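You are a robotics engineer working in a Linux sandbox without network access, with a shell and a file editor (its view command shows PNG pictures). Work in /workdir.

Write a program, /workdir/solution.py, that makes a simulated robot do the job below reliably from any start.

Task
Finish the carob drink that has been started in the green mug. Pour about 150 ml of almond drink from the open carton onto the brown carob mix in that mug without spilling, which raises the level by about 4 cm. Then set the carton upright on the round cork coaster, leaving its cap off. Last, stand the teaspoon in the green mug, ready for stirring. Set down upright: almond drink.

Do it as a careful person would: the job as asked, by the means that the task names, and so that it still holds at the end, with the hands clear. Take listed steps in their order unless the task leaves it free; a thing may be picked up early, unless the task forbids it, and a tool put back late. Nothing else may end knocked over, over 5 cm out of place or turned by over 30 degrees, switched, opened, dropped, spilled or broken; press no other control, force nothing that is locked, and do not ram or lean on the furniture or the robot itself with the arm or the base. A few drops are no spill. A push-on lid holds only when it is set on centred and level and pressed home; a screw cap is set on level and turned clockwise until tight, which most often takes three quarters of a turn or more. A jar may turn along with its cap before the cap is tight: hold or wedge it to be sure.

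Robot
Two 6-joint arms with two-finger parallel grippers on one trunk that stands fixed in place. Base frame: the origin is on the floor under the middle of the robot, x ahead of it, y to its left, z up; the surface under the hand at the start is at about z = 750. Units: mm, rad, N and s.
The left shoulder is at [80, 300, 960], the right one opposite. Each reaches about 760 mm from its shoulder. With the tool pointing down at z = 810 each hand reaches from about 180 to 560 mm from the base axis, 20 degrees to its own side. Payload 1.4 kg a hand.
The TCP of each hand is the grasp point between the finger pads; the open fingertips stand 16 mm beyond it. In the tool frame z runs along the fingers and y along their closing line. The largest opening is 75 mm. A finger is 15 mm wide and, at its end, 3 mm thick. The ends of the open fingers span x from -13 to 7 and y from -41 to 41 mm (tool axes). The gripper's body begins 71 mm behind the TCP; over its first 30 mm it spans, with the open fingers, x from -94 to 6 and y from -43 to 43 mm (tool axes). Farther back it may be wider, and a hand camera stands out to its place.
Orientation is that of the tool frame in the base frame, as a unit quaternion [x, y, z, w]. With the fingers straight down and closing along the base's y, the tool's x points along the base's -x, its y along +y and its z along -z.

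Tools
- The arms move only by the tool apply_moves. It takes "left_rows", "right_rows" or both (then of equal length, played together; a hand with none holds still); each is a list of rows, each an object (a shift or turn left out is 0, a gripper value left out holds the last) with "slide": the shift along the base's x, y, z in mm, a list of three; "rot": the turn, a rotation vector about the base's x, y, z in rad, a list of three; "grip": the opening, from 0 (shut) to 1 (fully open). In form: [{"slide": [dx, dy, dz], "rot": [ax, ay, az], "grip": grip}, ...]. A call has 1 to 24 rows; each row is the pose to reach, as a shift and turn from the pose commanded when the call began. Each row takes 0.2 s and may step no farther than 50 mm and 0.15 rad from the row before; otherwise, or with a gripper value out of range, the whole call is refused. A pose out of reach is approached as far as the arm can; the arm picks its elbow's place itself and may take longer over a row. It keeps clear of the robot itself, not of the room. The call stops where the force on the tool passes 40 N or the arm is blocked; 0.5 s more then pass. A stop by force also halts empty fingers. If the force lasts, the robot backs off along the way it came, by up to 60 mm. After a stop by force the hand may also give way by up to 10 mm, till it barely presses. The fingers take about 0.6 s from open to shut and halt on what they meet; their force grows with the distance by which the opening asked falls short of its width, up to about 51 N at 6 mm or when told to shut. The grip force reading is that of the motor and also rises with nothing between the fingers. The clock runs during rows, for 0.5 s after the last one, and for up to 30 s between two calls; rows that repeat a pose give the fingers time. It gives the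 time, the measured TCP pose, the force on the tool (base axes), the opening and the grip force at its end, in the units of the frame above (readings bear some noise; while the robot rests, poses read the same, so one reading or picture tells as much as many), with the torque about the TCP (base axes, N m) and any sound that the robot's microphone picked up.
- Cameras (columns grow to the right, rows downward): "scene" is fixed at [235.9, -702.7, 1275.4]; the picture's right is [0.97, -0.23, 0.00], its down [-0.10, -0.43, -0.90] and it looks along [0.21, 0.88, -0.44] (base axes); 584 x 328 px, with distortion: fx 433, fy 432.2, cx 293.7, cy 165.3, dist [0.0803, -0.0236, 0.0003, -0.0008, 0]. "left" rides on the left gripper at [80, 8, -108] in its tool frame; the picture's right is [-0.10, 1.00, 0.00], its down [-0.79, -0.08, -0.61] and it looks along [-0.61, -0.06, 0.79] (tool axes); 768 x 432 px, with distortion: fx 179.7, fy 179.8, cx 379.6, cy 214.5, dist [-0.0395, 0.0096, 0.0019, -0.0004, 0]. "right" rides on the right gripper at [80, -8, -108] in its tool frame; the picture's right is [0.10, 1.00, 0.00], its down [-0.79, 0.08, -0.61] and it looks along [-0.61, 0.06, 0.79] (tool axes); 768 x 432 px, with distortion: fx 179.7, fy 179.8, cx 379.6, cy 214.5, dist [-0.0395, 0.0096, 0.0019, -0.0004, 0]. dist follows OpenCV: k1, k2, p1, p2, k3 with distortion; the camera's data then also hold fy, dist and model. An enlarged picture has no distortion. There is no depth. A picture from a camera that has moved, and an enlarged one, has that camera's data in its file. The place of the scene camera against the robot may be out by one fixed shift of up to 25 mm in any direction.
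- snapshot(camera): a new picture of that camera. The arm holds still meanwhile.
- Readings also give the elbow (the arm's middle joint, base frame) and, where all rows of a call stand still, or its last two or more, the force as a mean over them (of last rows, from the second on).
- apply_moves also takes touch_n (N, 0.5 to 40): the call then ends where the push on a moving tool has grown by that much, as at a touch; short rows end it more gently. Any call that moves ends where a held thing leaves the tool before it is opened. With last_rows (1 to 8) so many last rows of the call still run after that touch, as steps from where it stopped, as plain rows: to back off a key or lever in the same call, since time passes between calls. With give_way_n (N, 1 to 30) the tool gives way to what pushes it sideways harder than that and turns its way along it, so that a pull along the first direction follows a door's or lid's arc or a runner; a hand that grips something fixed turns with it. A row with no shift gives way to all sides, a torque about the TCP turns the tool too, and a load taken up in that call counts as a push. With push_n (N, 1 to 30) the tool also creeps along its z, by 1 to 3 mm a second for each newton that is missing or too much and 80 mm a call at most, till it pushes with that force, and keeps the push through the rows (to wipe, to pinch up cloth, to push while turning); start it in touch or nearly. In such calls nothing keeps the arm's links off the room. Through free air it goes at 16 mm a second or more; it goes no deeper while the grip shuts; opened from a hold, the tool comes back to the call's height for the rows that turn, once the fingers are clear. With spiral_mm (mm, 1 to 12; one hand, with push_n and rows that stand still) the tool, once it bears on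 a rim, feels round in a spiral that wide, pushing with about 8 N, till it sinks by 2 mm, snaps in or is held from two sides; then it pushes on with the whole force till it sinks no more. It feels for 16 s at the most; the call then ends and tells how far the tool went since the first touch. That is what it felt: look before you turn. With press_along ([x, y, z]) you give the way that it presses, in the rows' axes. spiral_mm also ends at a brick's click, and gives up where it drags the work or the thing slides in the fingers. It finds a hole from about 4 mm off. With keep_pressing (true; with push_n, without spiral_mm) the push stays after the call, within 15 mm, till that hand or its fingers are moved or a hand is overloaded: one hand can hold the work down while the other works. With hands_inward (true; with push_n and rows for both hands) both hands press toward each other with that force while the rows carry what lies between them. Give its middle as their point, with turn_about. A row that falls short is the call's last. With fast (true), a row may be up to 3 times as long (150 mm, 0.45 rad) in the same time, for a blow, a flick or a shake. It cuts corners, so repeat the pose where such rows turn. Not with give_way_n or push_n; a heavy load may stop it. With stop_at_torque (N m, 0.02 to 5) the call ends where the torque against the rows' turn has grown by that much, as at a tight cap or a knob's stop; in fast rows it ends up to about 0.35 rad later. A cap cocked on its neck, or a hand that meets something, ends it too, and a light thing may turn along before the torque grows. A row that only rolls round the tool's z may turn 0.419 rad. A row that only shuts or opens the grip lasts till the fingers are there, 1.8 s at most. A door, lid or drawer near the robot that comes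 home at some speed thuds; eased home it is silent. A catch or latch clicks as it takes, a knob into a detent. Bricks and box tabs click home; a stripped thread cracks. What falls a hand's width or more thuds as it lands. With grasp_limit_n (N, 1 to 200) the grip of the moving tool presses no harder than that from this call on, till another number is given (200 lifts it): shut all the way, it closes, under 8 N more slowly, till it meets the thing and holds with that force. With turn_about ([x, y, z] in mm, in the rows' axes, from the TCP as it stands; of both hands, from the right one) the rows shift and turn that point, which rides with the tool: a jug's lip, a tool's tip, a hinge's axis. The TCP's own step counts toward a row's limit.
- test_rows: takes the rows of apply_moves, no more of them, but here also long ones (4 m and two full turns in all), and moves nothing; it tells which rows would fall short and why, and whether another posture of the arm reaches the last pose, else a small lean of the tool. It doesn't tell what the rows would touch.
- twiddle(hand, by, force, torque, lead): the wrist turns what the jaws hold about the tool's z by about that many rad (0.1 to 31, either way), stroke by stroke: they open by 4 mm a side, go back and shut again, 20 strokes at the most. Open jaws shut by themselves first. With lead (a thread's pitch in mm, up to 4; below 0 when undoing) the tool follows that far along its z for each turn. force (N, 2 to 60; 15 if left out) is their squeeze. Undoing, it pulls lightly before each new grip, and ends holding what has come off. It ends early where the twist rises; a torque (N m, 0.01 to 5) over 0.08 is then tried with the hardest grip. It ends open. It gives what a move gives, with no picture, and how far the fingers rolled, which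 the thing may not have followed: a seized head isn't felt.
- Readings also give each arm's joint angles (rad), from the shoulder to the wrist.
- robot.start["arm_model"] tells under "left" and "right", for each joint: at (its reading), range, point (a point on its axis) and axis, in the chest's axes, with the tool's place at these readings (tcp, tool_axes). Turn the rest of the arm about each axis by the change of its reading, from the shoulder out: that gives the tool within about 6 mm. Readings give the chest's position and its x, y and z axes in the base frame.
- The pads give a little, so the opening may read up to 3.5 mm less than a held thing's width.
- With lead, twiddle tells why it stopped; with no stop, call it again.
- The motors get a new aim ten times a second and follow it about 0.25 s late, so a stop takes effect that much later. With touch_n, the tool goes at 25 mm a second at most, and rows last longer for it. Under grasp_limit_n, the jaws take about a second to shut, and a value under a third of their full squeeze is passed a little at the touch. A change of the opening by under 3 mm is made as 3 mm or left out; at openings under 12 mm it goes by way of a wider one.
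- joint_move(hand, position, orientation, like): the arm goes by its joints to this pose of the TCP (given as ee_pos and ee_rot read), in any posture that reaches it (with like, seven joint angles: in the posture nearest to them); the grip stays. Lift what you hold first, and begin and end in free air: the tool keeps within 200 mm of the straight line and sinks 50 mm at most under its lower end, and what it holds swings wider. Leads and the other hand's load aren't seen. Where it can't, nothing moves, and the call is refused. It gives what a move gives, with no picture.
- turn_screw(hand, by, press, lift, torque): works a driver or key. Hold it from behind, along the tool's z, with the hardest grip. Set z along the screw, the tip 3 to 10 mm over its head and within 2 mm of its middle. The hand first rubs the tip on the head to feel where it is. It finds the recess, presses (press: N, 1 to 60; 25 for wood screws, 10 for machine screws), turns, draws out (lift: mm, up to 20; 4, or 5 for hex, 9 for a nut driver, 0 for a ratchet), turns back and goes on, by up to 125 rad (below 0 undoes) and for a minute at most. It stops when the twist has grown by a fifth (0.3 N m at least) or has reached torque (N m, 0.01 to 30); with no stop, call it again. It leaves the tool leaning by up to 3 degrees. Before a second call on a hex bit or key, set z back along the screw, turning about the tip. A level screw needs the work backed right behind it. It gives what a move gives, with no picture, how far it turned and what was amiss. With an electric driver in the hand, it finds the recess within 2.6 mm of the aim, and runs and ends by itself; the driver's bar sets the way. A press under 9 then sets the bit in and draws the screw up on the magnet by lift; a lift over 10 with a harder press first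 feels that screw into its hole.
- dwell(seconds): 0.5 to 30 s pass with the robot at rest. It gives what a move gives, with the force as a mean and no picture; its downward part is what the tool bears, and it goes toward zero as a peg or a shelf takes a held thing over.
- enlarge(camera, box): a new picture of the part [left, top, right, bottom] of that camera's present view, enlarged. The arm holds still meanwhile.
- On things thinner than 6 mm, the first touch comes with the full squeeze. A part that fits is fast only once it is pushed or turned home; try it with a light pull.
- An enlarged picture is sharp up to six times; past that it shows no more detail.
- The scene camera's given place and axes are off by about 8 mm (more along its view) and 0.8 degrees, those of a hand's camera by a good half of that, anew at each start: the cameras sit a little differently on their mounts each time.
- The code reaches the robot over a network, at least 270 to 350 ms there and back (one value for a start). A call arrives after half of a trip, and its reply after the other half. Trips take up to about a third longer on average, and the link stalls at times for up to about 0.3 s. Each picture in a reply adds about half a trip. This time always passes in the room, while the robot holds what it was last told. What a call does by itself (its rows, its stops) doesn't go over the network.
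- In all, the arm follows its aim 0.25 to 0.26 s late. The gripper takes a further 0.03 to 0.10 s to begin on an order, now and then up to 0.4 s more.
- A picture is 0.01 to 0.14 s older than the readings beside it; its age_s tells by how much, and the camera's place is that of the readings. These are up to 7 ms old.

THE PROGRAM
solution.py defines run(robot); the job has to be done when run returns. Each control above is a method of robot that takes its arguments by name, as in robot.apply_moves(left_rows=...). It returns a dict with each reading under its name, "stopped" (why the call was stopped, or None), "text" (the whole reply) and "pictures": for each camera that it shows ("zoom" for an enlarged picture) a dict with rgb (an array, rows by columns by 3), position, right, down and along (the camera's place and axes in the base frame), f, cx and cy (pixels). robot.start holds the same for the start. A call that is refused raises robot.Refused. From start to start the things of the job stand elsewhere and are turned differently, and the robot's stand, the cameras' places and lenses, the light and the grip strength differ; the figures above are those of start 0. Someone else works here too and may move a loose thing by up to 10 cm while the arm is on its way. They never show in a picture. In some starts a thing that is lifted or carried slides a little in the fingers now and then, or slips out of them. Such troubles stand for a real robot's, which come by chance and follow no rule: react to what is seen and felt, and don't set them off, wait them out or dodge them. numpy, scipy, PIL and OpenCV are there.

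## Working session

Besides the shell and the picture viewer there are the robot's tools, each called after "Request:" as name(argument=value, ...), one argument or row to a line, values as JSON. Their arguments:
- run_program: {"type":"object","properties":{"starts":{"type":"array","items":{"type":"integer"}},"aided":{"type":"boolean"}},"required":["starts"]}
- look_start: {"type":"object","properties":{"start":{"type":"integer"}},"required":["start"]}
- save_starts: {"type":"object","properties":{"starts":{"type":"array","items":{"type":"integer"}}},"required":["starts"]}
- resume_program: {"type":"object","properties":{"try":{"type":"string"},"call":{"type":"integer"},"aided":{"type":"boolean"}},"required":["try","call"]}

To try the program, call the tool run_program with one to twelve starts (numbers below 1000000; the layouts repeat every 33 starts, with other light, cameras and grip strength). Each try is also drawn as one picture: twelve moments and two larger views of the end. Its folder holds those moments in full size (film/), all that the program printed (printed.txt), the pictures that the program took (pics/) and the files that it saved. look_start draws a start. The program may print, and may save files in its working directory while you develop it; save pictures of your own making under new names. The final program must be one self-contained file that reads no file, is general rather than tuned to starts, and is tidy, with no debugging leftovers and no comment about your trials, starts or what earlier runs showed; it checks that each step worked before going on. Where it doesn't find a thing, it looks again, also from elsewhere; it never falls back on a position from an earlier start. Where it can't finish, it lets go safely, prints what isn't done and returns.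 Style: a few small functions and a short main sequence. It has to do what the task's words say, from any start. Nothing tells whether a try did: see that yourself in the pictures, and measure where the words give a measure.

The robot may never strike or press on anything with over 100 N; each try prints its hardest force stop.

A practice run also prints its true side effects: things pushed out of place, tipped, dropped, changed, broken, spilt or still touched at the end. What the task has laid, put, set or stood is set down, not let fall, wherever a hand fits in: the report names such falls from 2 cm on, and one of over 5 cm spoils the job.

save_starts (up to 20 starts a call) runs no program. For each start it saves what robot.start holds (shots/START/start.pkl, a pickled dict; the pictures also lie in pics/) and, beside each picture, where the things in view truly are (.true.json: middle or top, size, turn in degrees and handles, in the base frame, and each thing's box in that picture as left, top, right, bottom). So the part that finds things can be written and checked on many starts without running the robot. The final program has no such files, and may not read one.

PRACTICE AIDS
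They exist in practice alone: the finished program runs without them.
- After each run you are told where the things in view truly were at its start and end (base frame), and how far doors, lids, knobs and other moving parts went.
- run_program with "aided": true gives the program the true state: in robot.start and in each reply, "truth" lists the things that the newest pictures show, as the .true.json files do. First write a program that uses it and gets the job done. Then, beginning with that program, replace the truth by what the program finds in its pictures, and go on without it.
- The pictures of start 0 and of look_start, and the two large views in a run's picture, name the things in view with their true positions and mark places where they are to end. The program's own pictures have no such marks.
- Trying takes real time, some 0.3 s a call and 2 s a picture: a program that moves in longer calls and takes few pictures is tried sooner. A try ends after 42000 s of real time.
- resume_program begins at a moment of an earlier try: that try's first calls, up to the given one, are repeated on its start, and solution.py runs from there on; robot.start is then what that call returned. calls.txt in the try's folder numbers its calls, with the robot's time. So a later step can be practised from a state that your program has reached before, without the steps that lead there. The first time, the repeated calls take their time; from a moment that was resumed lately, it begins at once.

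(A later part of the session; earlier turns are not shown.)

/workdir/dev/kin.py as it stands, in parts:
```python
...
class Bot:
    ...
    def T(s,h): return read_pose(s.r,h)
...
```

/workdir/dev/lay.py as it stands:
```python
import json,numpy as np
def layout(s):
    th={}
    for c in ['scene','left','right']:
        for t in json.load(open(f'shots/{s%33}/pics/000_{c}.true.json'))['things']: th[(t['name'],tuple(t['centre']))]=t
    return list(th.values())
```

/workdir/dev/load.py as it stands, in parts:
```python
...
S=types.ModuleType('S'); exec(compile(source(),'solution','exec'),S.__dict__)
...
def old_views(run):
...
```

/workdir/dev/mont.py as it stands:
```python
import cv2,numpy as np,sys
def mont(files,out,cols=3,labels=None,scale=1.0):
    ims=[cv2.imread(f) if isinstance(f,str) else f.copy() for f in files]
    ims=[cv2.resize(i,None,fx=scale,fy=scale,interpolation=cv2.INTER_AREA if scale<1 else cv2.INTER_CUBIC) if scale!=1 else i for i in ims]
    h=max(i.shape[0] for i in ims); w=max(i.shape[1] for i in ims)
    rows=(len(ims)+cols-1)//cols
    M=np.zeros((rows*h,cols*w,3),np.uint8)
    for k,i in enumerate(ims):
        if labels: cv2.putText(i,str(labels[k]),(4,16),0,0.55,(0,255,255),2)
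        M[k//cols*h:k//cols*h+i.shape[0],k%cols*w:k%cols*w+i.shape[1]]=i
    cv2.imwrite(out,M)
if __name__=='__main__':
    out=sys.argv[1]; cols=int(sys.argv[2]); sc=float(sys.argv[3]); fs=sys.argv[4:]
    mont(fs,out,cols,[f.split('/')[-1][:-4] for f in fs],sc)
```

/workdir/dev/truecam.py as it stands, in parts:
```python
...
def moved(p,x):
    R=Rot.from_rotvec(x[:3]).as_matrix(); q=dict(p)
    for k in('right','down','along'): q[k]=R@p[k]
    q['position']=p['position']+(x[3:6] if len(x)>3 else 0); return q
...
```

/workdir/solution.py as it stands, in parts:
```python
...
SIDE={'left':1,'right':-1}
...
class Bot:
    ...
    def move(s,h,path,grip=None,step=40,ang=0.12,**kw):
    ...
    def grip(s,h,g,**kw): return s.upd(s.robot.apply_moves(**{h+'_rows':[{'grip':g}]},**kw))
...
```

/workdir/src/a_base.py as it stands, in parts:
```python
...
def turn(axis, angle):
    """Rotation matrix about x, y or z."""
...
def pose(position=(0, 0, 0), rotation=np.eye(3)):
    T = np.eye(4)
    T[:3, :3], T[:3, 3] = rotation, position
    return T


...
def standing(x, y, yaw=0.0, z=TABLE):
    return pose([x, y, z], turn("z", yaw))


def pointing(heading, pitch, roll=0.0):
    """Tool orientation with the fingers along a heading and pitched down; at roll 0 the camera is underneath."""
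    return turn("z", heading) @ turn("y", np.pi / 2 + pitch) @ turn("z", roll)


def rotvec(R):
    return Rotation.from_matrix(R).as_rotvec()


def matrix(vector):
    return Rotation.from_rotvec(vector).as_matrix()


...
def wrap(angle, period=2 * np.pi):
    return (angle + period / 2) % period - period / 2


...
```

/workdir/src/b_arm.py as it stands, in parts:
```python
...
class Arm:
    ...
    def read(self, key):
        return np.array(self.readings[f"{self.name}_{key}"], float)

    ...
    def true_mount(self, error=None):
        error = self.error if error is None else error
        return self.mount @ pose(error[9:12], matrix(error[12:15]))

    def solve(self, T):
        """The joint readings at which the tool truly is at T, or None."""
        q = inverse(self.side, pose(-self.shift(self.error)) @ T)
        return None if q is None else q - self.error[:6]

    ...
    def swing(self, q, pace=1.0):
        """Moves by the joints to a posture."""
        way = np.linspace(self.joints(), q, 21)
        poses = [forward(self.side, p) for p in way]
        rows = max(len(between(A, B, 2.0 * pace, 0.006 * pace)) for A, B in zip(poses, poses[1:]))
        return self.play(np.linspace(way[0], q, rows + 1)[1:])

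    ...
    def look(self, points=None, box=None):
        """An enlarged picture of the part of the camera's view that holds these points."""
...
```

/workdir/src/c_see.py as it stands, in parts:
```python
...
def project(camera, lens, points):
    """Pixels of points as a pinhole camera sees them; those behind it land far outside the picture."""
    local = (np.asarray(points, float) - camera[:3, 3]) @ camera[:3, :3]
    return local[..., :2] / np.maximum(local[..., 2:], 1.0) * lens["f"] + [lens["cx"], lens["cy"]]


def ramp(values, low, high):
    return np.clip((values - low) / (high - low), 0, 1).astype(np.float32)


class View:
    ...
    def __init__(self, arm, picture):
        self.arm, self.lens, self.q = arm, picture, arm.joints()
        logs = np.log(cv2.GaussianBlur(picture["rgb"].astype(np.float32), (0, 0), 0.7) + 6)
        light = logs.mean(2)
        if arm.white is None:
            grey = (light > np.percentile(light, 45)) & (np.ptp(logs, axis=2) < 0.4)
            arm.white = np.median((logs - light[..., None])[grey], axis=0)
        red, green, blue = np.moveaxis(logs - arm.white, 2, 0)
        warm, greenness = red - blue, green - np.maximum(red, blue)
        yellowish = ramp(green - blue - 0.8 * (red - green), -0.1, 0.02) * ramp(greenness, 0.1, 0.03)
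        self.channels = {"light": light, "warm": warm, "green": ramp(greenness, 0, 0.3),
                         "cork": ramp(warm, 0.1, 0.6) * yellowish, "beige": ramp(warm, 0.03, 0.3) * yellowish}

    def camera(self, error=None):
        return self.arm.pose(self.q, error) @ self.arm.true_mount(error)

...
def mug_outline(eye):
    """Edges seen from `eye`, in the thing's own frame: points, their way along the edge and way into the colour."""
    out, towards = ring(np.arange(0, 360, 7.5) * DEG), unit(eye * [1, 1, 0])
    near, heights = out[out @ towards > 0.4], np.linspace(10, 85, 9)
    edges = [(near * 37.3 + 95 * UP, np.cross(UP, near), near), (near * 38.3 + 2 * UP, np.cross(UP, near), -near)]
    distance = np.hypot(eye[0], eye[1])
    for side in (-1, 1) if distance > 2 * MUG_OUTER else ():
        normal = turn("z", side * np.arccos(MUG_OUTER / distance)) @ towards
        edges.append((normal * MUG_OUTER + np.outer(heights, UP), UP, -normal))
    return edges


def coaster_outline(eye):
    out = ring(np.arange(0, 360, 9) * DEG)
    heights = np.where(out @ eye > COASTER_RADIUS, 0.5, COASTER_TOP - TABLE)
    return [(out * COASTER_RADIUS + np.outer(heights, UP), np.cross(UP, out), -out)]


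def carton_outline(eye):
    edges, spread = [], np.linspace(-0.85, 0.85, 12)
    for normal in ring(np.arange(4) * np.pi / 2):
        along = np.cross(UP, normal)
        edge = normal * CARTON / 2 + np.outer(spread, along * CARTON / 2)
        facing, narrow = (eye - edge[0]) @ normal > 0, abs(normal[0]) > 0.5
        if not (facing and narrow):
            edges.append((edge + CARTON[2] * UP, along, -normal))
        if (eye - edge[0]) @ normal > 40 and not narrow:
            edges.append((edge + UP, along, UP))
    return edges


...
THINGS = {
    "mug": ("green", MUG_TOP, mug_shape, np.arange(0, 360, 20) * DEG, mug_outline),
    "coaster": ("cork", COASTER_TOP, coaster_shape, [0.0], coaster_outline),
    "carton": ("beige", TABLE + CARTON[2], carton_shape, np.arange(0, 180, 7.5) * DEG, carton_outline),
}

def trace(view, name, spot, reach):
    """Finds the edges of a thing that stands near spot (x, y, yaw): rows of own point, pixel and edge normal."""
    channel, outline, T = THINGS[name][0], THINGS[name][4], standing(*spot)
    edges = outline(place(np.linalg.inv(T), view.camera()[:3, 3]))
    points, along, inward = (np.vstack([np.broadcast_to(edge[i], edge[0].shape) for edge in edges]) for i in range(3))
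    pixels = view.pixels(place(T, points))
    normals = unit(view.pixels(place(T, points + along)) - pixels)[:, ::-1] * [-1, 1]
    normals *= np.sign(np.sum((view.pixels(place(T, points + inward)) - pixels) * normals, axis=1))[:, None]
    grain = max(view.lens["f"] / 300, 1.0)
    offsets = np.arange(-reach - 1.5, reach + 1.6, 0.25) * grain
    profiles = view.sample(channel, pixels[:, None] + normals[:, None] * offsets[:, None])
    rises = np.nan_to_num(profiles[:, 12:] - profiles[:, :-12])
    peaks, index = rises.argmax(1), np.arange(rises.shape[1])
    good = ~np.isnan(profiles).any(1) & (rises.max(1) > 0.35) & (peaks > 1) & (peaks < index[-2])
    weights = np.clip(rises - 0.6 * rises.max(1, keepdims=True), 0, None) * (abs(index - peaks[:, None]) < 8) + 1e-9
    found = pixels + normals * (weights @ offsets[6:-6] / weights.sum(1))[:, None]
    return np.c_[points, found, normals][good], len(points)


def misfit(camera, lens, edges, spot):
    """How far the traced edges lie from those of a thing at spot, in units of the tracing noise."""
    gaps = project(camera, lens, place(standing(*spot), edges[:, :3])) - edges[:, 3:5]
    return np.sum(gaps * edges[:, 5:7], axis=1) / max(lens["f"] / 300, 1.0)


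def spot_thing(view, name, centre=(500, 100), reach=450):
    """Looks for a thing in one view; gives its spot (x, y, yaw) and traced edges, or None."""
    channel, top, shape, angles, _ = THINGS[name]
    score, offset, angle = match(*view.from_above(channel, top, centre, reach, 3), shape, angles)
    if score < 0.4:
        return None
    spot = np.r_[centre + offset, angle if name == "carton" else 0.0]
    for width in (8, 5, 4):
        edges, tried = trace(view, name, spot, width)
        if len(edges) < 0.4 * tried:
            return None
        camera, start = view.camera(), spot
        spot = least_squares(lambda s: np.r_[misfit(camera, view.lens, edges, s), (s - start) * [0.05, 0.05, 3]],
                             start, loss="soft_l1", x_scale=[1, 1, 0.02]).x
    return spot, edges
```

```bash
cd /workdir; python3 - <<'E'
import re
s=open('src/c_see.py').read()
s=s.replace('''        self.channels = {"light": light, "warm": warm, "green": ramp(greenness, 0, 0.3),
                         "cork": ramp(warm, 0.1, 0.6) * yellowish, "beige": ramp(warm, 0.03, 0.3) * yellowish}
''','''        cork = ramp(cv2.dilate(cv2.blur(warm, (5, 5)), np.ones((7, 7))), 0.5, 0.62)
        self.channels = {"light": light, "warm": warm, "green": ramp(greenness, 0, 0.3),
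                         "cork": ramp(warm, 0.1, 0.6) * yellowish,
                         "beige": ramp(warm, 0.03, 0.3) * yellowish * (1 - cork)}
''')
s=s.replace('''        spot = least_squares(lambda s: np.r_[misfit(camera, view.lens, edges, s), (s - start) * [0.05, 0.05, 3]],
                             start, loss="soft_l1", x_scale=[1, 1, 0.02]).x
''','''        spot = least_squares(lambda s: np.r_[misfit(camera, view.lens, edges, s), (s - start) * HOLD[name]],
                             start, loss="soft_l1", x_scale=[1, 1, 0.02]).x
''')
s=s.replace('''

def trace(view''','''# How firmly a fit holds x, y and yaw to their first guess; round things have no yaw to fit
HOLD = {"mug": [0.02, 0.02, 1000], "coaster": [0.02, 0.02, 1000], "carton": [0.02, 0.02, 1]}


def trace(view''')
s+='''def find_fingertips(views):
    """Pixels of the open fingertips, from pictures of them against different backgrounds; None if unclear."""
    light = np.max([view.channels["light"] - np.percentile(view.channels["light"], 80) for view in views], axis=0)
    dark = cv2.morphologyEx((light < -0.5).astype(np.uint8), cv2.MORPH_OPEN, np.ones((3, 3), np.uint8))
    count, labels, stats, _ = cv2.connectedComponentsWithStats(dark)
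    rooted = [i for i in range(1, count) if labels[-1].__contains__(i) and stats[i, cv2.CC_STAT_HEIGHT] > 60]
    tips = []
    for i in rooted:
        top = stats[i, cv2.CC_STAT_TOP]
        tips.append([np.nonzero(labels[top:top + 4] == i)[1].mean(), top])
    expected = project(views[0].arm.mount, views[0].lens, FINGERTIPS)
    if len(tips) != 2 or abs(np.array(sorted(tips)) - expected).max() > 75:
        return None
    return views[0].lens, np.array(sorted(tips))


class Scene:
    """Where the things stand, fitted together with the errors of both arms to all that the cameras have seen."""

    def __init__(self, arms):
        self.arms, self.views = arms, []
        self.stands = []      # (name, spot) for each place where a thing has stood
        self.sightings = []   # (view, index into stands, edges)

    def stand(self, name):
        return max((i for i, (other, _) in enumerate(self.stands) if other == name), default=None)

    def spot(self, name):
        return None if self.stand(name) is None else self.stands[self.stand(name)][1]

    def note(self, view, name, slack):
        """Records a thing if the view shows it; farther than slack from its last spot, it counts as moved."""
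        found, known = spot_thing(view, name), self.spot(name)
        if found is None:
            return False
        spot, edges = found
        if known is not None and np.linalg.norm((spot - known)[:2]) < slack and abs(
                wrap(spot[2] - known[2], np.pi)) < slack / 100:
            edges[:, :2] *= np.sign(np.cos(spot[2] - known[2]))
        else:
            self.stands.append((name, spot))
        self.sightings.append((view, self.stand(name), edges))
        return True

    def adjust(self, tolerance=1.0):
        """Fits the arms' errors and the spots to the traced edges."""
        size, first = len(ERROR_SPREAD), np.array([spot for _, spot in self.stands])
        hold = np.array([HOLD[name] for name, _ in self.stands])
        views = list({id(view): view for view, _, _ in self.sightings}.values())

        def unpack(x):
            return dict(zip(self.arms, x[:2 * size].reshape(2, -1) * ERROR_SPREAD)), x[2 * size:].reshape(-1, 3)

        def residuals(x):
            errors, spots = unpack(x)
            cameras = {id(view): view.camera(errors[view.arm]) for view in views}
            gaps = np.concatenate([misfit(cameras[id(view)], view.lens, edges, spots[i])
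                                   for view, i, edges in self.sightings]) / tolerance
            tips = [(project(arm.true_mount(errors[arm]), arm.tips[0], FINGERTIPS) - arm.tips[1]).ravel() / 2
                    for arm in self.arms if arm.tips]
            return np.concatenate([0.6 * gaps / (1 + gaps ** 2) ** 0.25, x[:2 * size], ((spots - first) * hold).ravel(),
                                   *tips])

        start = np.r_[np.concatenate([arm.error / ERROR_SPREAD for arm in self.arms]), first.ravel()]
        errors, spots = unpack(least_squares(residuals, start, x_scale="jac", ftol=1e-5, max_nfev=40).x)
        for arm in self.arms:
            arm.error = errors[arm]
        self.stands = [(name, spot) for (name, _), spot in zip(self.stands, spots)]

    def calibrate(self, views):
        """Works out arms and things from scratch, looking through the views anew as the fit gets better."""
        for slack, tolerance in ((120, 3.0), (15, 1.0), (8, 1.0)):
            self.stands, self.sightings = [], []
            for view, name in itertools.product(views, THINGS):
                self.note(view, name, slack)
            if self.sightings:
                self.adjust(tolerance)


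'''
s=s.replace("labels[-1].__contains__(i)","i in labels[-1]")
open('src/c_see.py','w').write(s)
E
cat > dev/t.py <<'E'
from load import *
import time
np.set_printoptions(precision=1,suppress=True,linewidth=200)
for run in sorted(glob.glob('runs/006_*')):
    arms,V,o=old_views(run); t=time.time()
    for h,a in arms.items():
        a.tips=S.find_fingertips([v for v in V if v.tag=='fingers' and v.arm is a])
        print(h,None if a.tips is None else (a.tips[1]-S.project(a.mount,a.tips[0],S.FINGERTIPS)).ravel(),end=' ')
    sc=S.Scene(list(arms.values())); sc.calibrate([v for v in V if v.tag=='survey'])
    print(run,f'{time.time()-t:.0f}s')
    for h,a in arms.items(): print('  ',h,np.degrees(a.error[:6]),a.error[6:12],np.degrees(a.error[12:]))
    for i,(n,s) in enumerate(sc.stands):
        print('  ',n,(s-o[n])[:2],round(np.degrees(S.wrap(s[2]-o[n][2],np.pi)),1),[(V.index(v),len(e),round(float(np.median(abs(S.misfit(v.camera(),v.lens,e,s)))),1)) for v,j,e in sc.sightings if j==i])
E
python3 dev/t.py
```

```text
left [34.1 -3.  14.2  1.5] right [-10.5  25.7  -1.5  23.3] runs/006_start33 12s
   left [-0.9  0.5 -0.3 -3.4 -1.4  2.4] [-0.8  2.9  6.2 -5.3  1.9 -7.3] [ 0.3  0.2 -0. ]
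   right [-0.2 -0.1 -0.2  3.   0.1  1.2] [ 0.8 -2.9  0.9  1.9 -4.9  2.4] [-0.  -0.4  0.1]
   mug [0.8 1.5] 0.0 [(0, 43, 0.9), (2, 36, 0.6), (4, 45, 0.6), (5, 50, 1.3), (7, 48, 0.6), (8, 45, 0.7), (9, 42, 1.0)]
   coaster [3.7 0.8] 0.0 [(0, 40, 0.6), (2, 40, 0.7), (3, 40, 0.7), (4, 40, 0.8), (5, 40, 0.7), (7, 40, 1.1), (8, 40, 0.7), (9, 40, 0.8)]
   carton [3.8 1.9] -0.5 [(0, 36, 0.6), (2, 36, 0.4), (3, 41, 0.9), (4, 36, 0.6), (5, 48, 0.6), (8, 33, 0.9), (9, 41, 0.3)]
left [-2.4 18.  -7.8 20.5] right [ 13.9  12.6 -21.2   9.7] runs/006_start34 10s
   left [ 0.2 -0.   0.6  3.2  0.8 -1.4] [-0.3  5.2  6.2  0.7 -5.2 -2.1] [-0.8  0.1  0. ]
   right [ 0.4  0.6 -0.1  1.5  1.7 -2.7] [  0.3  -5.2   2.9   0.9  -0.  -12.4] [ 0.2 -0.1 -0. ]
   coaster [-0.6  1.5] 0.0 [(0, 40, 0.5), (2, 40, 1.0), (3, 40, 1.0), (4, 40, 0.8), (5, 31, 1.1), (7, 40, 0.9), (8, 40, 0.7), (9, 40, 0.8)]
   carton [3.4 4.5] 0.2 [(0, 56, 0.8), (2, 44, 0.5), (3, 43, 0.6), (4, 55, 0.5), (5, 36, 1.2), (8, 39, 0.5), (9, 36, 0.3)]
   mug [0.  0.7] -0.0 [(2, 48, 0.6), (3, 46, 0.5), (4, 49, 0.6), (5, 51, 0.6), (7, 46, 0.6), (8, 46, 0.4), (9, 41, 0.7)]
left [ 25.  -27.   -7.1   3.4] right [-9.8 24.5 -9.4 25.4] runs/006_start35 11s
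   left [ 0.2 -0.1  1.9 -1.5  0.7  0.9] [  0.7   7.7  -0.4  -4.    3.7 -10.8] [-0.   1.  -1.4]
   right [ 0.7  0.1 -0.4 -1.1  0.4  0.6] [-0.6 -7.7  0.6  1.4 -4.7 -0.6] [-0.1  0.1 -0.1]
   coaster [-7.8  1.2] -0.0 [(0, 40, 0.5), (2, 40, 0.4), (3, 25, 0.8), (4, 40, 0.6), (5, 36, 0.9), (7, 40, 0.9), (8, 24, 0.5), (9, 40, 0.9)]
   carton [-3.4 -0.1] 0.6 [(0, 36, 0.8), (2, 36, 0.4), (3, 42, 1.4), (4, 36, 1.1), (5, 46, 0.5), (7, 59, 0.3), (8, 48, 0.6), (9, 59, 0.7)]
   mug [-5.5  0.1] 0.0 [(2, 42, 0.4), (3, 50, 1.0), (4, 32, 0.3), (5, 51, 0.6), (7, 48, 0.6), (8, 46, 0.4), (9, 46, 0.6)]
left [  1.4   5.8 -16.1   5.4] right [-18.4 -13.1  12.5  -9.9] runs/006_start36 12s
   left [-0.4  0.3  0.5 -0.7  0.4  2.7] [ 0.8  6.6  6.   1.3 -1.2 -5.8] [-0.3  0.   0.2]
   right [ 0.   0.6  0.1  2.5  2.8 -0.6] [-0.8 -6.6  1.8  1.5  0.4  8.8] [-0.2 -0.4 -0.1]
   mug [ 3.  -2.7] -0.0 [(0, 47, 0.6), (2, 39, 0.7), (3, 42, 0.9), (4, 45, 0.7), (5, 49, 0.6), (7, 45, 0.9), (8, 46, 0.5)]
   coaster [ 1.9 -2.1] 0.0 [(0, 40, 1.3), (2, 40, 1.3), (3, 40, 1.0), (4, 40, 1.2), (5, 40, 0.8), (7, 40, 0.9), (8, 40, 0.9), (9, 40, 1.1)]
   carton [5.2 2.2] 0.7 [(0, 47, 1.1), (2, 42, 1.1), (3, 36, 1.0), (4, 41, 0.7), (5, 36, 0.9), (8, 38, 0.5), (9, 36, 3.7)]
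```

```bash
cd /workdir; cat > dev/t2.py <<'E'
from load import *
from scipy.optimize import least_squares
np.set_printoptions(precision=2,suppress=True,linewidth=200)
D=[]
for run in sorted(glob.glob('runs/006_*')):
    arms,V,o=old_views(run)
    for h,a in arms.items(): a.tips=S.find_fingertips([v for v in V if v.tag=='fingers' and v.arm is a])
    sc=S.Scene(list(arms.values())); sc.calibrate([v for v in V if v.tag=='survey'])
    for v in V:
        ss=[(sc.stands[i][0],e,sc.stands[i][1]) for w,i,e in sc.sightings if w is v]
        if len(ss)==3:
            sp={n:o[n].copy() for n in o}; 
            sp['carton'][2]+=np.pi*(np.cos(sp['carton'][2]-sc.spot('carton')[2])<0)
            D.append(dict(run=run,h=v.arm.name,q=v.q,cam=v.camera(),lens={k:v.lens[k] for k in('f','cx','cy')},ss=[(n,e) for n,e,_ in ss],o=sp))
pickle.dump(D,open('dev/D.pkl','wb'))
E
python3 dev/t2.py; cat > dev/t3.py <<'E'
from load import *
from scipy.optimize import least_squares
np.set_printoptions(precision=2,suppress=True,linewidth=200)
D=pickle.load(open('dev/D.pkl','rb')); runs=sorted({d['run'] for d in D})
names='f cx cy rim_r rim_z foot_r foot_z side_r co_r co_ztop co_zlow cL cW cZ cfootW cfootZ'.split()
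def pts(n,e,g):
    P=e[:,:3].copy(); z=P[:,2]; u=P*[1,1,0]; u/=np.linalg.norm(u,axis=1)[:,None]
    if n=='mug':
        P+=u*np.where(z>94,g[3],np.where(z<3,g[5],g[7]))[:,None]; P[:,2]+=np.where(z>94,g[4],np.where(z<3,g[6],0))
    elif n=='coaster': P+=u*g[8]; P[:,2]+=np.where(z>3,g[9],g[10])
    else:
        top=z>100; ex=abs(abs(P[:,0])-45)<.01; P[:,0]+=np.sign(P[:,0])*ex*g[11]; P[:,1]+=np.sign(P[:,1])*~ex*np.where(top,g[12],g[14]); P[:,2]+=np.where(top,g[13],g[15])
    return P
G=len(names)
def f(x):
    g=x[:G]; out=[]; ob=x[G:G+7*len(runs)].reshape(-1,7); vv=x[G+7*len(runs):].reshape(-1,6)
    for d,v in zip(D,vv):
        C=d['cam']@S.pose(v[:3],S.matrix(v[3:]/300)); L=d['lens']; k=L['f']/180
        L=dict(f=L['f']*(1+g[0]/100),cx=L['cx']+g[1],cy=L['cy']+g[2]); b=ob[runs.index(d['run'])]
        off={'mug':[b[0],b[1],0],'coaster':[b[2],b[3],0],'carton':[b[4],b[5],b[6]/57]}
        for n,e in d['ss']:
            e=e.copy(); e[:,:3]=pts(n,e,g); out.append(S.misfit(C,L,e,d['o'][n]+off[n]))
    return np.concatenate(out+[ob.ravel()/0.35*0.3,g*np.r_[.1,.3,.3,[.1]*(G-3)]])
r=least_squares(f,np.zeros(G+7*len(runs)+6*len(D)),loss='soft_l1',f_scale=0.4,max_nfev=25)
sd=np.sqrt(np.diag(np.linalg.inv(r.jac.T@r.jac)))*0.3
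print('med',np.median(abs(r.fun))); print({n:(round(a,2),round(b,2)) for n,a,b in zip(names,r.x,sd)})
for d,v in zip(D,r.x[G+7*len(runs):].reshape(-1,6)): print(d['run'][-2:],d['h'][0],d['q'],v[:3],np.degrees(v[3:]/300))
E
time python3 dev/t3.py
```

```text
med 0.15686128390788048
{'f': (np.float64(0.66), np.float64(0.19)), 'cx': (np.float64(-0.75), np.float64(0.21)), 'cy': (np.float64(0.49), np.float64(0.24)), 'rim_r': (np.float64(0.56), np.float64(0.1)), 'rim_z': (np.float64(2.48), np.float64(1.44)), 'foot_r': (np.float64(-2.23), np.float64(0.12)), 'foot_z': (np.float64(1.8), np.float64(1.44)), 'side_r': (np.float64(-1.2), np.float64(0.07)), 'co_r': (np.float64(-1.57), np.float64(0.08)), 'co_ztop': (np.float64(1.58), np.float64(1.45)), 'co_zlow': (np.float64(3.98), np.float64(1.44)), 'cL': (np.float64(0.36), np.float64(0.1)), 'cW': (np.float64(-1.45), np.float64(0.05)), 'cZ': (np.float64(2.0), np.float64(1.47)), 'cfootW': (np.float64(-1.7), np.float64(0.29)), 'cfootZ': (np.float64(1.51), np.float64(1.52))}
33 l [-0.14 -0.08  1.18  1.39 -0.18  0.3 ] [-7.33 -0.45  1.57] [ 0.23  0.29 -0.19]
33 l [ 0.7  -0.07  0.9   1.44  1.09 -1.38] [ 4.98 -5.35 -2.29] [-0.26 -0.15  0.05]
33 l [-0.59 -0.17  1.12  1.32 -0.8   0.95] [-3.02  4.12  1.27] [ 0.35 -0.22 -0.3 ]
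33 r [ 0.41  0.04  1.08  1.4  -0.19  0.31] [ 2.1   1.4  -1.54] [ 0.    0.08 -0.67]
33 r [ 0.48 -0.1   0.89  1.38 -0.25  1.59] [ 0.37 -1.23 -3.93] [ 0.18  0.23 -0.76]
33 r [ 0.    0.08  0.96  1.21 -0.85  1.51] [ 0.24 -1.71 -1.47] [ 0.29  0.02 -0.49]
34 l [ 0.7  -0.09  0.94  1.42  1.1  -1.36] [ 6.04  2.71 -5.1 ] [ 0.01 -0.44 -0.68]
34 l [-0.29 -0.29  1.28  1.12  0.22 -1.51] [ 4.15 -8.55 -6.14] [-0.75 -0.71  0.24]
34 l [-0.59 -0.17  1.12  1.33 -0.8   0.94] [-5.53 14.25 -5.04] [0.65 0.52 0.67]
34 r [ 0.41  0.05  1.08  1.4  -0.19  0.3 ] [ 2.27 -3.88 -4.02] [-0.67 -0.14 -0.73]
34 r [ 0.47 -0.11  0.93  1.36 -0.26  1.59] [-7.46 -4.44 -6.89] [-0.36  0.89 -0.46]
34 r [ 0.    0.08  0.95  1.19 -0.85  1.51] [-5.08 -3.57 -4.19] [-0.19  0.51 -0.29]
35 l [ 0.7  -0.05  0.86  1.47  1.1  -1.36] [ 8.95 -8.    0.72] [ 0.35 -1.34  0.89]
35 l [-0.27 -0.3   1.31  1.1   0.25 -1.51] [ 5.41 -8.81 -1.98] [-0.28 -1.28  1.13]
35 l [-0.59 -0.18  1.13  1.31 -0.8   0.95] [4.69 9.16 8.16] [-0.34 -0.44  1.83]
35 r [ 0.41  0.06  1.08  1.4  -0.19  0.3 ] [ 5.08 -1.71 -0.78] [-0.71 -0.6  -0.49]
35 r [ 0.94 -0.05  0.92  1.37  0.76 -0.81] [ 1.49  5.16 -1.63] [ 0.42 -0.57 -0.27]
35 r [ 0.48 -0.15  0.99  1.32 -0.25  1.59] [ 2.23  2.86 -2.88] [0.05 0.17 0.  ]
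35 r [ 0.    0.08  0.97  1.19 -0.85  1.52] [-0.72 -0.57 -0.8 ] [-0.22  0.29  0.13]
36 l [-0.15 -0.09  1.23  1.39 -0.2   0.28] [-7.81  0.01 -5.03] [-0.16  0.38  0.1 ]
36 l [ 0.69 -0.08  0.91  1.42  1.09 -1.38] [  7.35  -2.32 -10.36] [-0.21 -0.78 -0.06]
36 l [-0.28 -0.3   1.3   1.11  0.25 -1.51] [ 1.32 -7.92 -9.14] [-0.86 -0.34  0.46]
36 l [-0.6  -0.18  1.13  1.32 -0.81  0.95] [-3.45 11.26 -8.65] [0.43 0.4  0.69]
36 r [ 0.42  0.05  1.07  1.4  -0.18  0.31] [ 0.96 -3.57 -7.7 ] [-0.62  0.2  -0.37]
36 r [ 0.48 -0.14  0.97  1.32 -0.26  1.59] [ -7.8   -0.91 -10.88] [-0.14  0.8  -0.13]
real	0m21.053s
user	0m25.241s
sys	0m0.120s
```

```bash
cd /workdir; python3 - <<'E'
s=open('src/c_see.py').read()
s=s.replace("edges = [(near * 37.3 + 95 * UP, np.cross(UP, near), near), (near * 38.3 + 2 * UP, np.cross(UP, near), -near)]","edges = [(near * 37.9 + 95 * UP, np.cross(UP, near), near), (near * 36.1 + 2 * UP, np.cross(UP, near), -near)]")
s=s.replace("edges.append((normal * MUG_OUTER + np.outer(heights, UP), UP, -normal))","edges.append((np.outer(36.8 + 0.022 * heights, normal) + np.outer(heights, UP), UP, -normal))")
s=s.replace("np.where(out @ eye > COASTER_RADIUS, 0.5, COASTER_TOP - TABLE)","np.where(out @ eye > COASTER_RADIUS, 2.5, 5.6)")
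s=s.replace("(out * COASTER_RADIUS + np.outer","(out * 48.4 + np.outer")
s=s.replace("edge = normal * CARTON / 2 + np.outer(spread, along * CARTON / 2)","edge = normal * [45.3, 29.0, 0] + np.outer(spread, along * CARTON / 2)")
open('src/c_see.py','w').write(s)
s=open('dev/t3.py').read()
s=s.replace("cfootW cfootZ'","cfootW cfootZ slope'").replace("g[5],g[7]))","g[5],g[7]+g[16]*(z-47)/47))").replace("ex=abs(abs(P[:,0])-45)<.01","ex=abs(P[:,0])>44").replace("print({n:(round(a,2),round(b,2)) for n,a,b in zip(names,r.x,sd)})","print(' '.join(f'{n}={a:.2f}({b:.2f})' for n,a,b in zip(names,r.x,sd)))")
open('dev/t3.py','w').write(s)
E
python3 dev/t.py; python3 dev/t2.py; python3 dev/t3.py
```

```text
left [34.1 -3.  14.2  1.5] right [-10.5  25.7  -1.5  23.3] runs/006_start33 9s
   left [-1.1  0.9 -0.1 -3.3 -1.4  2.4] [-0.9  0.4  2.1 -5.5  1.3 -6.5] [0.  0.2 0.1]
   right [-0.1 -0.3 -0.2  3.3  0.1  1.6] [ 0.9 -0.4 -4.2  1.5 -5.3  3. ] [-0.2 -0.3  0.2]
   mug [-1.8  2.4] 0.0 [(0, 43, 0.5), (4, 45, 0.5), (5, 49, 0.3), (7, 48, 0.8), (8, 46, 0.4), (9, 42, 0.3)]
   coaster [-2.1 -0.1] 0.0 [(0, 40, 0.2), (2, 40, 0.1), (3, 40, 0.1), (4, 40, 0.3), (5, 40, 0.3), (7, 40, 0.2), (8, 40, 0.1), (9, 40, 0.4)]
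   carton [2.3 1. ] -1.0 [(0, 36, 0.2), (2, 36, 0.3), (3, 42, 0.3), (4, 38, 0.2), (5, 48, 0.4), (8, 31, 0.5), (9, 41, 0.2)]
left [-2.4 18.  -7.8 20.5] right [ 13.9  12.6 -21.2   9.7] runs/006_start34 9s
   left [-0.1 -0.2  0.8  3.3  0.6 -1.3] [-0.2  2.2  2.5  0.6 -5.6 -1.4] [-0.9  0.1  0. ]
   right [ 0.3 -0.1 -0.2  1.9  1.8 -2.4] [  0.2  -2.2  -3.    0.6  -0.5 -11.6] [ 0.1 -0.   0.1]
   coaster [-5.1  1.6] 0.0 [(0, 40, 0.4), (2, 40, 0.4), (3, 40, 0.4), (4, 40, 0.4), (5, 33, 0.4), (7, 40, 0.1), (8, 40, 0.2), (9, 40, 0.2)]
   carton [1.1 1.9] -0.4 [(0, 60, 0.2), (2, 44, 0.9), (3, 42, 0.3), (4, 55, 0.4), (5, 36, 0.3), (8, 38, 1.3), (9, 36, 0.4)]
   mug [-3.3  2. ] 0.0 [(2, 49, 0.5), (3, 46, 0.6), (4, 47, 0.3), (5, 51, 0.5), (7, 47, 0.4), (8, 46, 0.2), (9, 40, 0.2)]
left [ 25.  -27.   -7.1   3.4] right [-9.8 24.5 -9.4 25.4] runs/006_start35 9s
   left [ 0.2  0.1  2.1 -1.4  0.4  1.3] [  0.8   4.   -4.6  -4.5   3.1 -10.3] [-0.2  1.2 -1.3]
   right [ 0.9  0.2 -0.4 -1.   0.3  0.7] [-0.8 -4.  -1.4  1.5 -4.8 -0.4] [-0.1  0.1 -0.1]
   coaster [-12.    3.7] -0.0 [(0, 40, 0.3), (2, 40, 1.1), (3, 26, 0.3), (4, 40, 0.4), (5, 38, 0.2), (7, 40, 0.2), (8, 24, 0.2), (9, 40, 0.2)]
   carton [-7.2  2.2] 0.8 [(0, 40, 0.2), (2, 36, 0.2), (3, 43, 1.0), (4, 36, 0.7), (5, 46, 0.4), (7, 59, 0.2), (8, 48, 0.4), (9, 60, 0.3)]
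   mug [-9.8  3.9] 0.0 [(2, 42, 0.4), (3, 48, 0.8), (4, 31, 0.4), (5, 51, 0.5), (7, 48, 0.2), (8, 46, 0.4), (9, 46, 0.2)]
left [  1.4   5.8 -16.1   5.4] right [-18.4 -13.1  12.5  -9.9] runs/006_start36 10s
   left [-0.2 -0.2  1.1 -0.6  0.5  3.1] [ 0.6  3.4  4.3  0.6 -1.5 -5.1] [-0.5  0.3  0.3]
   right [ 0.2 -0.1  0.1  2.8  2.9 -0.3] [-0.6 -3.4 -2.2  1.3  0.1  9.2] [-0.3 -0.4 -0.1]
   mug [ 0.1 -0.1] 0.0 [(0, 47, 0.3), (2, 40, 0.4), (3, 42, 0.5), (4, 44, 0.4), (5, 48, 0.6), (7, 44, 0.5), (8, 46, 0.7)]
   coaster [-2.2  0.3] -0.0 [(0, 40, 0.5), (2, 40, 0.5), (3, 40, 0.5), (4, 40, 0.8), (5, 40, 0.2), (7, 40, 0.3), (8, 40, 0.2), (9, 40, 1.3)]
   carton [2.9 1.7] 0.0 [(0, 42, 0.4), (2, 42, 0.4), (3, 37, 0.4), (4, 40, 0.6), (5, 37, 0.1), (8, 38, 0.9), (9, 36, 3.5)]
med 0.1484365512637841
f=0.59(0.19) cx=-0.70(0.21) cy=0.30(0.24) rim_r=0.09(0.10) rim_z=0.89(1.24) foot_r=-0.13(0.12) foot_z=0.13(1.24) side_r=0.03(0.07) co_r=-0.01(0.09) co_ztop=0.82(1.26) co_zlow=0.67(1.25) cL=0.08(0.10) cW=0.08(0.05) cZ=-0.17(1.27) cfootW=-0.89(0.30) cfootZ=-1.88(1.35) slope=1.11(0.09)
33 l [-0.14 -0.08  1.18  1.39 -0.18  0.3 ] [-3.53 -1.45 -3.48] [-0.    0.68 -0.6 ]
33 l [-0.59 -0.17  1.12  1.32 -0.8   0.95] [-1.22 -0.14 -5.77] [ 0.58  0.38 -0.96]
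33 r [ 0.41  0.04  1.08  1.4  -0.19  0.31] [-0.35  4.93 -2.3 ] [ 0.07  0.29 -0.95]
33 r [ 0.48 -0.1   0.89  1.38 -0.25  1.59] [ 1.95  2.92 -4.59] [ 0.36  0.43 -0.89]
33 r [ 0.    0.08  0.96  1.21 -0.85  1.51] [ 1.95  3.43 -2.5 ] [ 0.53  0.21 -0.6 ]
34 l [ 0.7  -0.09  0.94  1.42  1.1  -1.36] [ 4.48  8.04 -7.61] [ 0.17 -0.69 -1.04]
34 l [-0.29 -0.29  1.28  1.12  0.22 -1.51] [ 3.68 -3.58 -7.63] [-0.62 -0.81 -0.25]
34 l [-0.59 -0.17  1.12  1.33 -0.8   0.94] [-5.05 11.96 -8.55] [0.87 0.85 0.28]
34 r [ 0.41  0.05  1.08  1.4  -0.19  0.3 ] [ 0.61  2.47 -3.86] [-0.25  0.04 -1.07]
34 r [ 0.47 -0.11  0.93  1.36 -0.26  1.59] [-1.27 -0.87 -6.84] [-0.05  0.78 -1.01]
34 r [ 0.    0.08  0.95  1.19 -0.85  1.51] [ 0.32  0.59 -4.82] [ 0.11  0.42 -0.59]
35 l [ 0.7  -0.05  0.86  1.47  1.1  -1.36] [ 8.22 -2.09 -2.43] [ 0.88 -1.71  0.55]
35 l [-0.27 -0.3   1.31  1.1   0.25 -1.51] [ 6.46 -2.72 -5.1 ] [ 0.18 -1.67  0.58]
35 l [-0.59 -0.18  1.13  1.31 -0.8   0.95] [4.38 4.43 3.12] [-0.56  0.04  1.25]
35 r [ 0.41  0.06  1.08  1.4  -0.19  0.3 ] [ 0.57 -1.42 -2.28] [-0.89 -0.61 -0.57]
35 r [ 0.94 -0.05  0.92  1.37  0.76 -0.81] [ 1.24  1.74 -4.15] [ 0.59 -0.77 -0.34]
35 r [ 0.48 -0.15  0.99  1.32 -0.25  1.59] [ 0.45  5.46 -2.29] [-0.19  0.34  0.09]
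35 r [ 0.    0.08  0.97  1.19 -0.85  1.52] [-1.65  2.87 -1.  ] [-0.41  0.5   0.18]
36 l [-0.15 -0.09  1.23  1.39 -0.2   0.28] [-4.24 -1.15 -6.4 ] [-0.21  0.41 -0.2 ]
36 l [ 0.69 -0.08  0.91  1.42  1.09 -1.38] [  5.27   4.72 -10.88] [ 0.15 -0.86 -0.44]
36 l [-0.28 -0.3   1.3   1.11  0.25 -1.51] [ 2.33 -2.05 -9.95] [-0.52 -0.6  -0.09]
36 l [-0.6  -0.18  1.13  1.32 -0.81  0.95] [ -2.33   8.86 -11.76] [0.53 0.62 0.35]
36 r [ 0.42  0.05  1.07  1.4  -0.18  0.31] [ 0.42  1.08 -7.05] [-0.24  0.05 -0.61]
36 r [ 0.48 -0.14  0.97  1.32 -0.26  1.59] [-3.53 -0.07 -9.98] [-0.2   0.62 -0.48]
```

```bash
cd /workdir; python3 - <<'E'
s=open('src/c_see.py').read()
s=s.replace('''    distance = np.hypot(eye[0], eye[1])
    for side in (-1, 1) if distance > 2 * MUG_OUTER else ():
        normal = turn("z", side * np.arccos(MUG_OUTER / distance)) @ towards
        edges.append((np.outer(36.8 + 0.022 * heights, normal) + np.outer(heights, UP), UP, -normal))
''','''    cosine = (36.0 + 0.035 * eye[2]) / np.hypot(eye[0], eye[1])
    for side in (-1, 1) if cosine < 0.6 else ():
        normal = turn("z", side * np.arccos(cosine)) @ towards
        edges.append((np.outer(36.0 + 0.035 * heights, normal) + np.outer(heights, UP), UP, -normal))
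''')
open('src/c_see.py','w').write(s)
E
cat > dev/harness.py <<'E'

import pickle, types
np.set_printoptions(precision=1, suppress=True, linewidth=200)
class Rec:
    def __init__(s, robot):
        s._r = robot; s.start = robot.start; s.Refused = robot.Refused; s.log = [('start', {}, robot.start)]; s.truth = {}; s._t(robot.start)
    def _t(s, r):
        for t in r.get('truth') or []: s.truth[t['name']] = t
    def __getattr__(s, n):
        def f(**kw):
            r = getattr(s._r, n)(**kw); s.log.append((n, kw, r)); s._t(r)
            if r.get('stopped'): print('!!', len(s.log) - 1, 'stopped', r['stopped'])
            for k in r:
                if 'reach' in k or 'short' in k or 'sound' in k or 'hear' in k: print('!!', len(s.log) - 1, k, r[k])
            return r
        return f
    def save(s): pickle.dump(s.log, open('log.pkl', 'wb'))
def keep(arms, scene):
    pickle.dump(dict(arms={a.name: dict(error=a.error, home=a.home, white=a.white, mount=a.mount, lens=a.lens) for a in arms}, stands=scene.stands), open('state.pkl', 'wb'))
def restore(robot, path):
    st = pickle.load(open(path, 'rb')); arms = []
    for n in SIDE:
        a = Arm.__new__(Arm); a.robot, a.name, a.side, a.readings, a.tips = robot, n, SIDE[n], dict(robot.start), None
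        a.__dict__.update(st['arms'][n]); arms.append(a)
    scene = Scene(arms); scene.stands = st['stands']
    return arms, scene
def run(robot):
    r = Rec(robot)
    try: main(r)
    finally: r.save()
E
cat > dev/x1.py <<'E'
SURVEY={'left':[[-0.15,-0.08,1.18,1.4,-0.2,0.3],[0.7,-0.1,0.95,1.4,1.1,-1.4],[-0.28,-0.3,1.3,1.1,0.24,-1.5],[-0.6,-0.19,1.15,1.3,-0.82,0.96]],
 'right':[[0.41,0.06,1.07,1.4,-0.2,0.3],[0.93,-0.08,0.95,1.35,0.76,-0.83],[0.47,-0.15,1.0,1.3,-0.27,1.6],[0.0,0.1,0.95,1.2,-0.85,1.5]]}
AREA=np.array([(280,-160,750),(280,-160,850),(280,400,750),(280,400,950),(760,-100,750),(760,320,750),(680,320,950)])
def survey(robot):
    arms=[Arm(robot,n) for n in SIDE]; L,R=arms; views=[]
    for a in arms:
        T=a.pose(); x,y=T[:2,3]
        a.move(pose([x,y,940],T[:3,:3]),pose([x-10,y,1070],pointing(np.arctan2(y-300*a.side,x-60),1.0)))
    L.swing(np.array([0.4,-0.08,1.18,1.4,0,0]))
    for a in (R,L):
        f=[]
        for i,q in enumerate(SURVEY[a.name]):
            a.swing(np.array(q)); views.append(a.look(AREA))
            if i in(0,3): f.append(a.look(box=[290,160,470,260]))
        a.tips=find_fingertips(f)
        if a is R: a.swing(np.array([-0.2,-0.08,1.18,1.4,0,0]))
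    scene=Scene(arms); scene.calibrate(views)
    return arms,scene
def box(c,r): return np.array(c)+np.array(list(itertools.product(*[(-x,x) for x in r])))
def gaze(arm,eye,target,tilt=0.55):
    d=np.array(target,float)-eye; R=pointing(np.arctan2(d[1],d[0]),np.arctan2(-d[2],np.hypot(d[0],d[1]))+0.66-tilt)
    return pose(eye-R@arm.mount[:3,3],R)
def tr(robot,n='almond drink carton'):
    t=robot.truth[n]; return t['centre'],t['yaw'],t['tilt'],{k:v for k,v in t.items() if k not in('name','centre','yaw','tilt','size','handles')}
def main(robot):
    (L,R),scene=survey(robot)
    print([(n,s) for n,s in scene.stands],L.tips is not None,R.tips is not None)
    x,y,a=scene.spot('carton'); a=wrap(a,np.pi); G=pose([38-45,0,191-78],pointing(0,12*DEG))
    T=standing(x,y,a)@G; H=pose([0,0,220])@T
    L.swing(L.solve(H)); v=L.look(box([x,y,850],[70,70,110])); print(scene.note(v,'carton',15)); scene.adjust()
    x,y,a=scene.spot('carton'); a=wrap(a,np.pi); print(x,y,np.degrees(a),tr(robot)); T=standing(x,y,a)@G
    R.swing(R.solve(gaze(R,np.array([400,-150,1000]),[x,y,870])))
    for dz in (150,100,100,0,0):
        L.move(pose([0,0,dz])@T); print(dz,L.pose()[:3,3]-T[:3,3],np.degrees(rotvec(L.pose()[:3,:3]@T[:3,:3].T)),L.read('force')); L.look(box=[0,0,768,432])
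    R.look(box([x,y,870],[120,120,130])); keep([L,R],scene)
    print(L.grip(0,grasp_limit_n=15),L.read('gripper_force')); R.look(box([x,y,870],[120,120,130])); print(tr(robot)); L.look(box=[0,0,768,432])
    L.move(pose([0,0,50])@T); print(L.pose()[:3,3]-T[:3,3],np.degrees(rotvec(L.pose()[:3,:3]@T[:3,:3].T)),L.read('force'),L.read('grip_width')); R.look(box([x,y,870],[120,120,130])); print(tr(robot)); L.look(box=[0,0,768,432])
E
cat > dev/mk.sh <<'E'
#!/bin/bash
cd /workdir; cat src/[a-y]_*.py dev/harness.py "$@" > solution.py; python3 -m py_compile solution.py && echo built
E
chmod +x dev/mk.sh; dev/mk.sh dev/x1.py
```

```text
built
```

Request:
run_program(
  starts=[27],
  aided=true,
)

```text
start 27: the program ran to its end; ended at 75 s after 44 calls; force stops 0; side effects: almond carton is still touched; picture: runs/007_start27/film.png
truly, at the start (base frame, mm): almond drink carton middle [476.0, 183.0, 851.0], turned -10.0 degrees; mug middle [503.0, 33.0, 797.0], turned 102.0 degrees; coaster middle [609.0, 192.0, 753.0], turned 27.0 degrees; teaspoon middle [526.0, -219.0, 757.0], turned 7.0 degrees; lid middle [400.0, 370.0, 755.0], turned -90.0 degrees; kitchen scale tare button middle [522.0, 491.0, 769.0], slid to -0.0 (shut 0.0, open 2.0); lid middle [724.0, 325.0, 849.0], turned -75.0 degrees; napkin middle [611.0, -526.0, 752.0], its own corners [[539.0, -441.0, 751.0], [536.0, -453.0, 752.0], [544.0, -450.0, 753.0], [546.0, -449.0, 755.0]], 27% lying open; carob jar middle [724.0, 325.0, 801.0], turned -75.0 degrees; small dish middle [724.0, -295.0, 763.0], turned -90.0 degrees; kitchen scale middle [605.0, 550.0, 759.0], turned -87.0 degrees; small dish middle [764.0, 90.0, 763.0], turned -90.0 degrees
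truly, at the end (base frame, mm): almond drink carton middle [455.0, 190.0, 854.0], turned -10.0 degrees; mug middle [503.0, 33.0, 797.0], turned 102.0 degrees; coaster middle [609.0, 192.0, 753.0], turned 27.0 degrees; teaspoon middle [526.0, -219.0, 757.0], turned 7.0 degrees; lid middle [400.0, 370.0, 755.0], turned -90.0 degrees; lid middle [724.0, 325.0, 849.0], turned -75.0 degrees; carob jar middle [724.0, 325.0, 801.0], turned -75.0 degrees; kitchen scale tare button middle [522.0, 491.0, 769.0], slid to -0.0 (shut 0.0, open 2.0); small dish middle [764.0, 90.0, 763.0], turned -90.0 degrees; kitchen scale middle [605.0, 550.0, 759.0], turned -87.0 degrees
truly, parts that move: kitchen scale tare button slides from 0 (shut) to 2 (open) mm: -0 at the start, -0 to -0 on the way, -0 at the end
[('mug', array([505.8,  17.4,   0. ])), ('coaster', array([607.2, 193.9,  -0. ])), ('carton', array([478.4, 187.2,   2.9])), ('carton', array([725. , 267.3,   0.8])), ('carton', array([478.4, 184.4,   3. ]))] True True
False
478.3757558174785 184.44740794376284 -10.302966159850651 ([476.0, 183.0, 851.0], -10.0, 0, {'foot_top_z': [750.0, 953.0]})
150 [  0.7  -0.2 156.7] [-0.5 -0.9  0.1] [ 0.4 -0.2  3.2]
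100 [ -0.4  -1.6 100.5] [-0.3 -0.3 -0.5] [-0.8 -2.1  4.1]
100 [ 0.1  0.7 98.1] [-0.1 -0.   0.1] [-1.3 -0.9  1.7]
0 [ 0.4  2.  -4.5] [0.  0.4 0.2] [-1.  -0.2  3. ]
0 [ 0.1  1.9 -4.3] [ 0.4  0.6 -0. ] [ 0.6 -1.4 -3.8]
59.4 10.6
([476.0, 183.0, 852.0], -10.0, 0, {'foot_top_z': [750.0, 953.0]})
[-20.    7.6   2.4] [ 3.2 10.  -0.2] [  4.5  -1.1 -11.2] 59.4
([455.0, 190.0, 854.0], -10.0, 4, {'foot_top_z': [749.0, 959.0]})
```

```bash
cd /workdir; cat > dev/show.py <<'E'
import sys,pickle; sys.path.insert(0,'/workdir/dev')
from mont import mont
log=pickle.load(open(sys.argv[1]+'/log.pkl','rb'))
P=[(i,list(r['pictures'].values())[0]['rgb'][...,::-1].copy()) for i,(n,kw,r) in enumerate(log) if i and r.get('pictures')]
sel=eval('P'+sys.argv[2]) if sys.argv[2][0]=='[' else [p for p in P if p[0] in eval('['+sys.argv[2]+']')]
mont([p[1] for p in sel],'/workdir/dev/m.png',int(sys.argv[3]) if len(sys.argv)>3 else 3,[p[0] for p in sel],float(sys.argv[4]) if len(sys.argv)>4 else 0.7)
E
python3 dev/show.py runs/007_start27 "[-11:]" 3 0.7; tail -15 runs/007_start27/calls.txt | cut -c1-150; python3 - <<'E'
import pickle
log=pickle.load(open('/workdir/runs/007_start27/log.pkl','rb'))
print(log[-3][2]['text']); print(log[-6][2]['text'][:700])
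E
```

```text
30 64.3 s apply_moves
31 64.5 s enlarge
32 65.7 s apply_moves
33 66.0 s enlarge
34 67.5 s apply_moves
35 67.8 s enlarge
36 69.0 s apply_moves
37 69.3 s enlarge
38 69.8 s enlarge
39 72.1 s apply_moves
40 72.4 s enlarge
41 72.9 s enlarge
42 74.2 s apply_moves
43 74.5 s enlarge
44 75.0 s enlarge
clock: 74.2
left_ee_pos: [450.5, 188.7, 868.3]
left_ee_rot: [0.065, 0.817, -0.062, 0.57]
left_force: [4.5, -1.1, -11.2]
left_wrist_torque: [-0.13, -0.22, -0.02]
left_grip_width: 59.4
left_gripper_force: 10.2
left_joint angles: [0.319, 0.236, 0.0, 2.676, -0.988, 1.695, 0.073]
left_elbow: [137.1, 274.0, 1217.0]
right_ee_pos: [414.4, -12.1, 1039.6]
right_ee_rot: [-0.527, 0.66, 0.303, 0.442]
right_force: [-0.9, 0.0, 0.9]
right_wrist_torque: [-0.05, 0.07, -0.01]
right_grip_width: 74.9
right_gripper_force: 0.1
right_joint angles: [0.478, 0.08, 0.0, 1.855, 0.227, 0.866, -0.483]
right_elbow: [96.9, -280.8, 1223.0]
left joints allow a turn about the tool's z of: [2.094, -1.92]
chest position: [0.1, -0.0, 960.2]
chest axes: [[1.0, 0.0, -0.0001], [0.0, 1.0, 0.0], [0.0001, 0.0, 1.0]]
clock: 72.1
left_ee_pos: [469.2, 183.1, 862.5]
left_ee_rot: [0.057, 0.766, -0.075, 0.636]
left_force: [0.7, -0.2, 0.2]
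left_mean force: [0.43, -0.27, -1.91]
left_wrist_torque: [-0.11, -0.01, 0.06]
left_grip_width: 59.4
left_gripper_force: 10.6
left_joint angles: [0.321, 0.475, 0.0, 2.677, -1.398, 1.696, 0.066]
left_elbow: [193.2, 255.9, 1195.0]
right_ee_pos: [414.4, -12.2, 1039.7]
right_ee_rot: [-0.527, 0.659, 0.304, 0.442]
right_force: [-0.6, -0.8, 0.4]
right_mean force: [-1.06, -0.31, 1.11]
right_wrist_torque: [-0.02, 0.07, -0.05]
right_grip_width: 74.9
right_gripper_force: 0.1
right_joint angles: [0.478, 0.08, 0.0, 1.855, 0.227, 0.866, -0.483]
right_elbow: [96.9, -280.8, 1223.0]
left join
```

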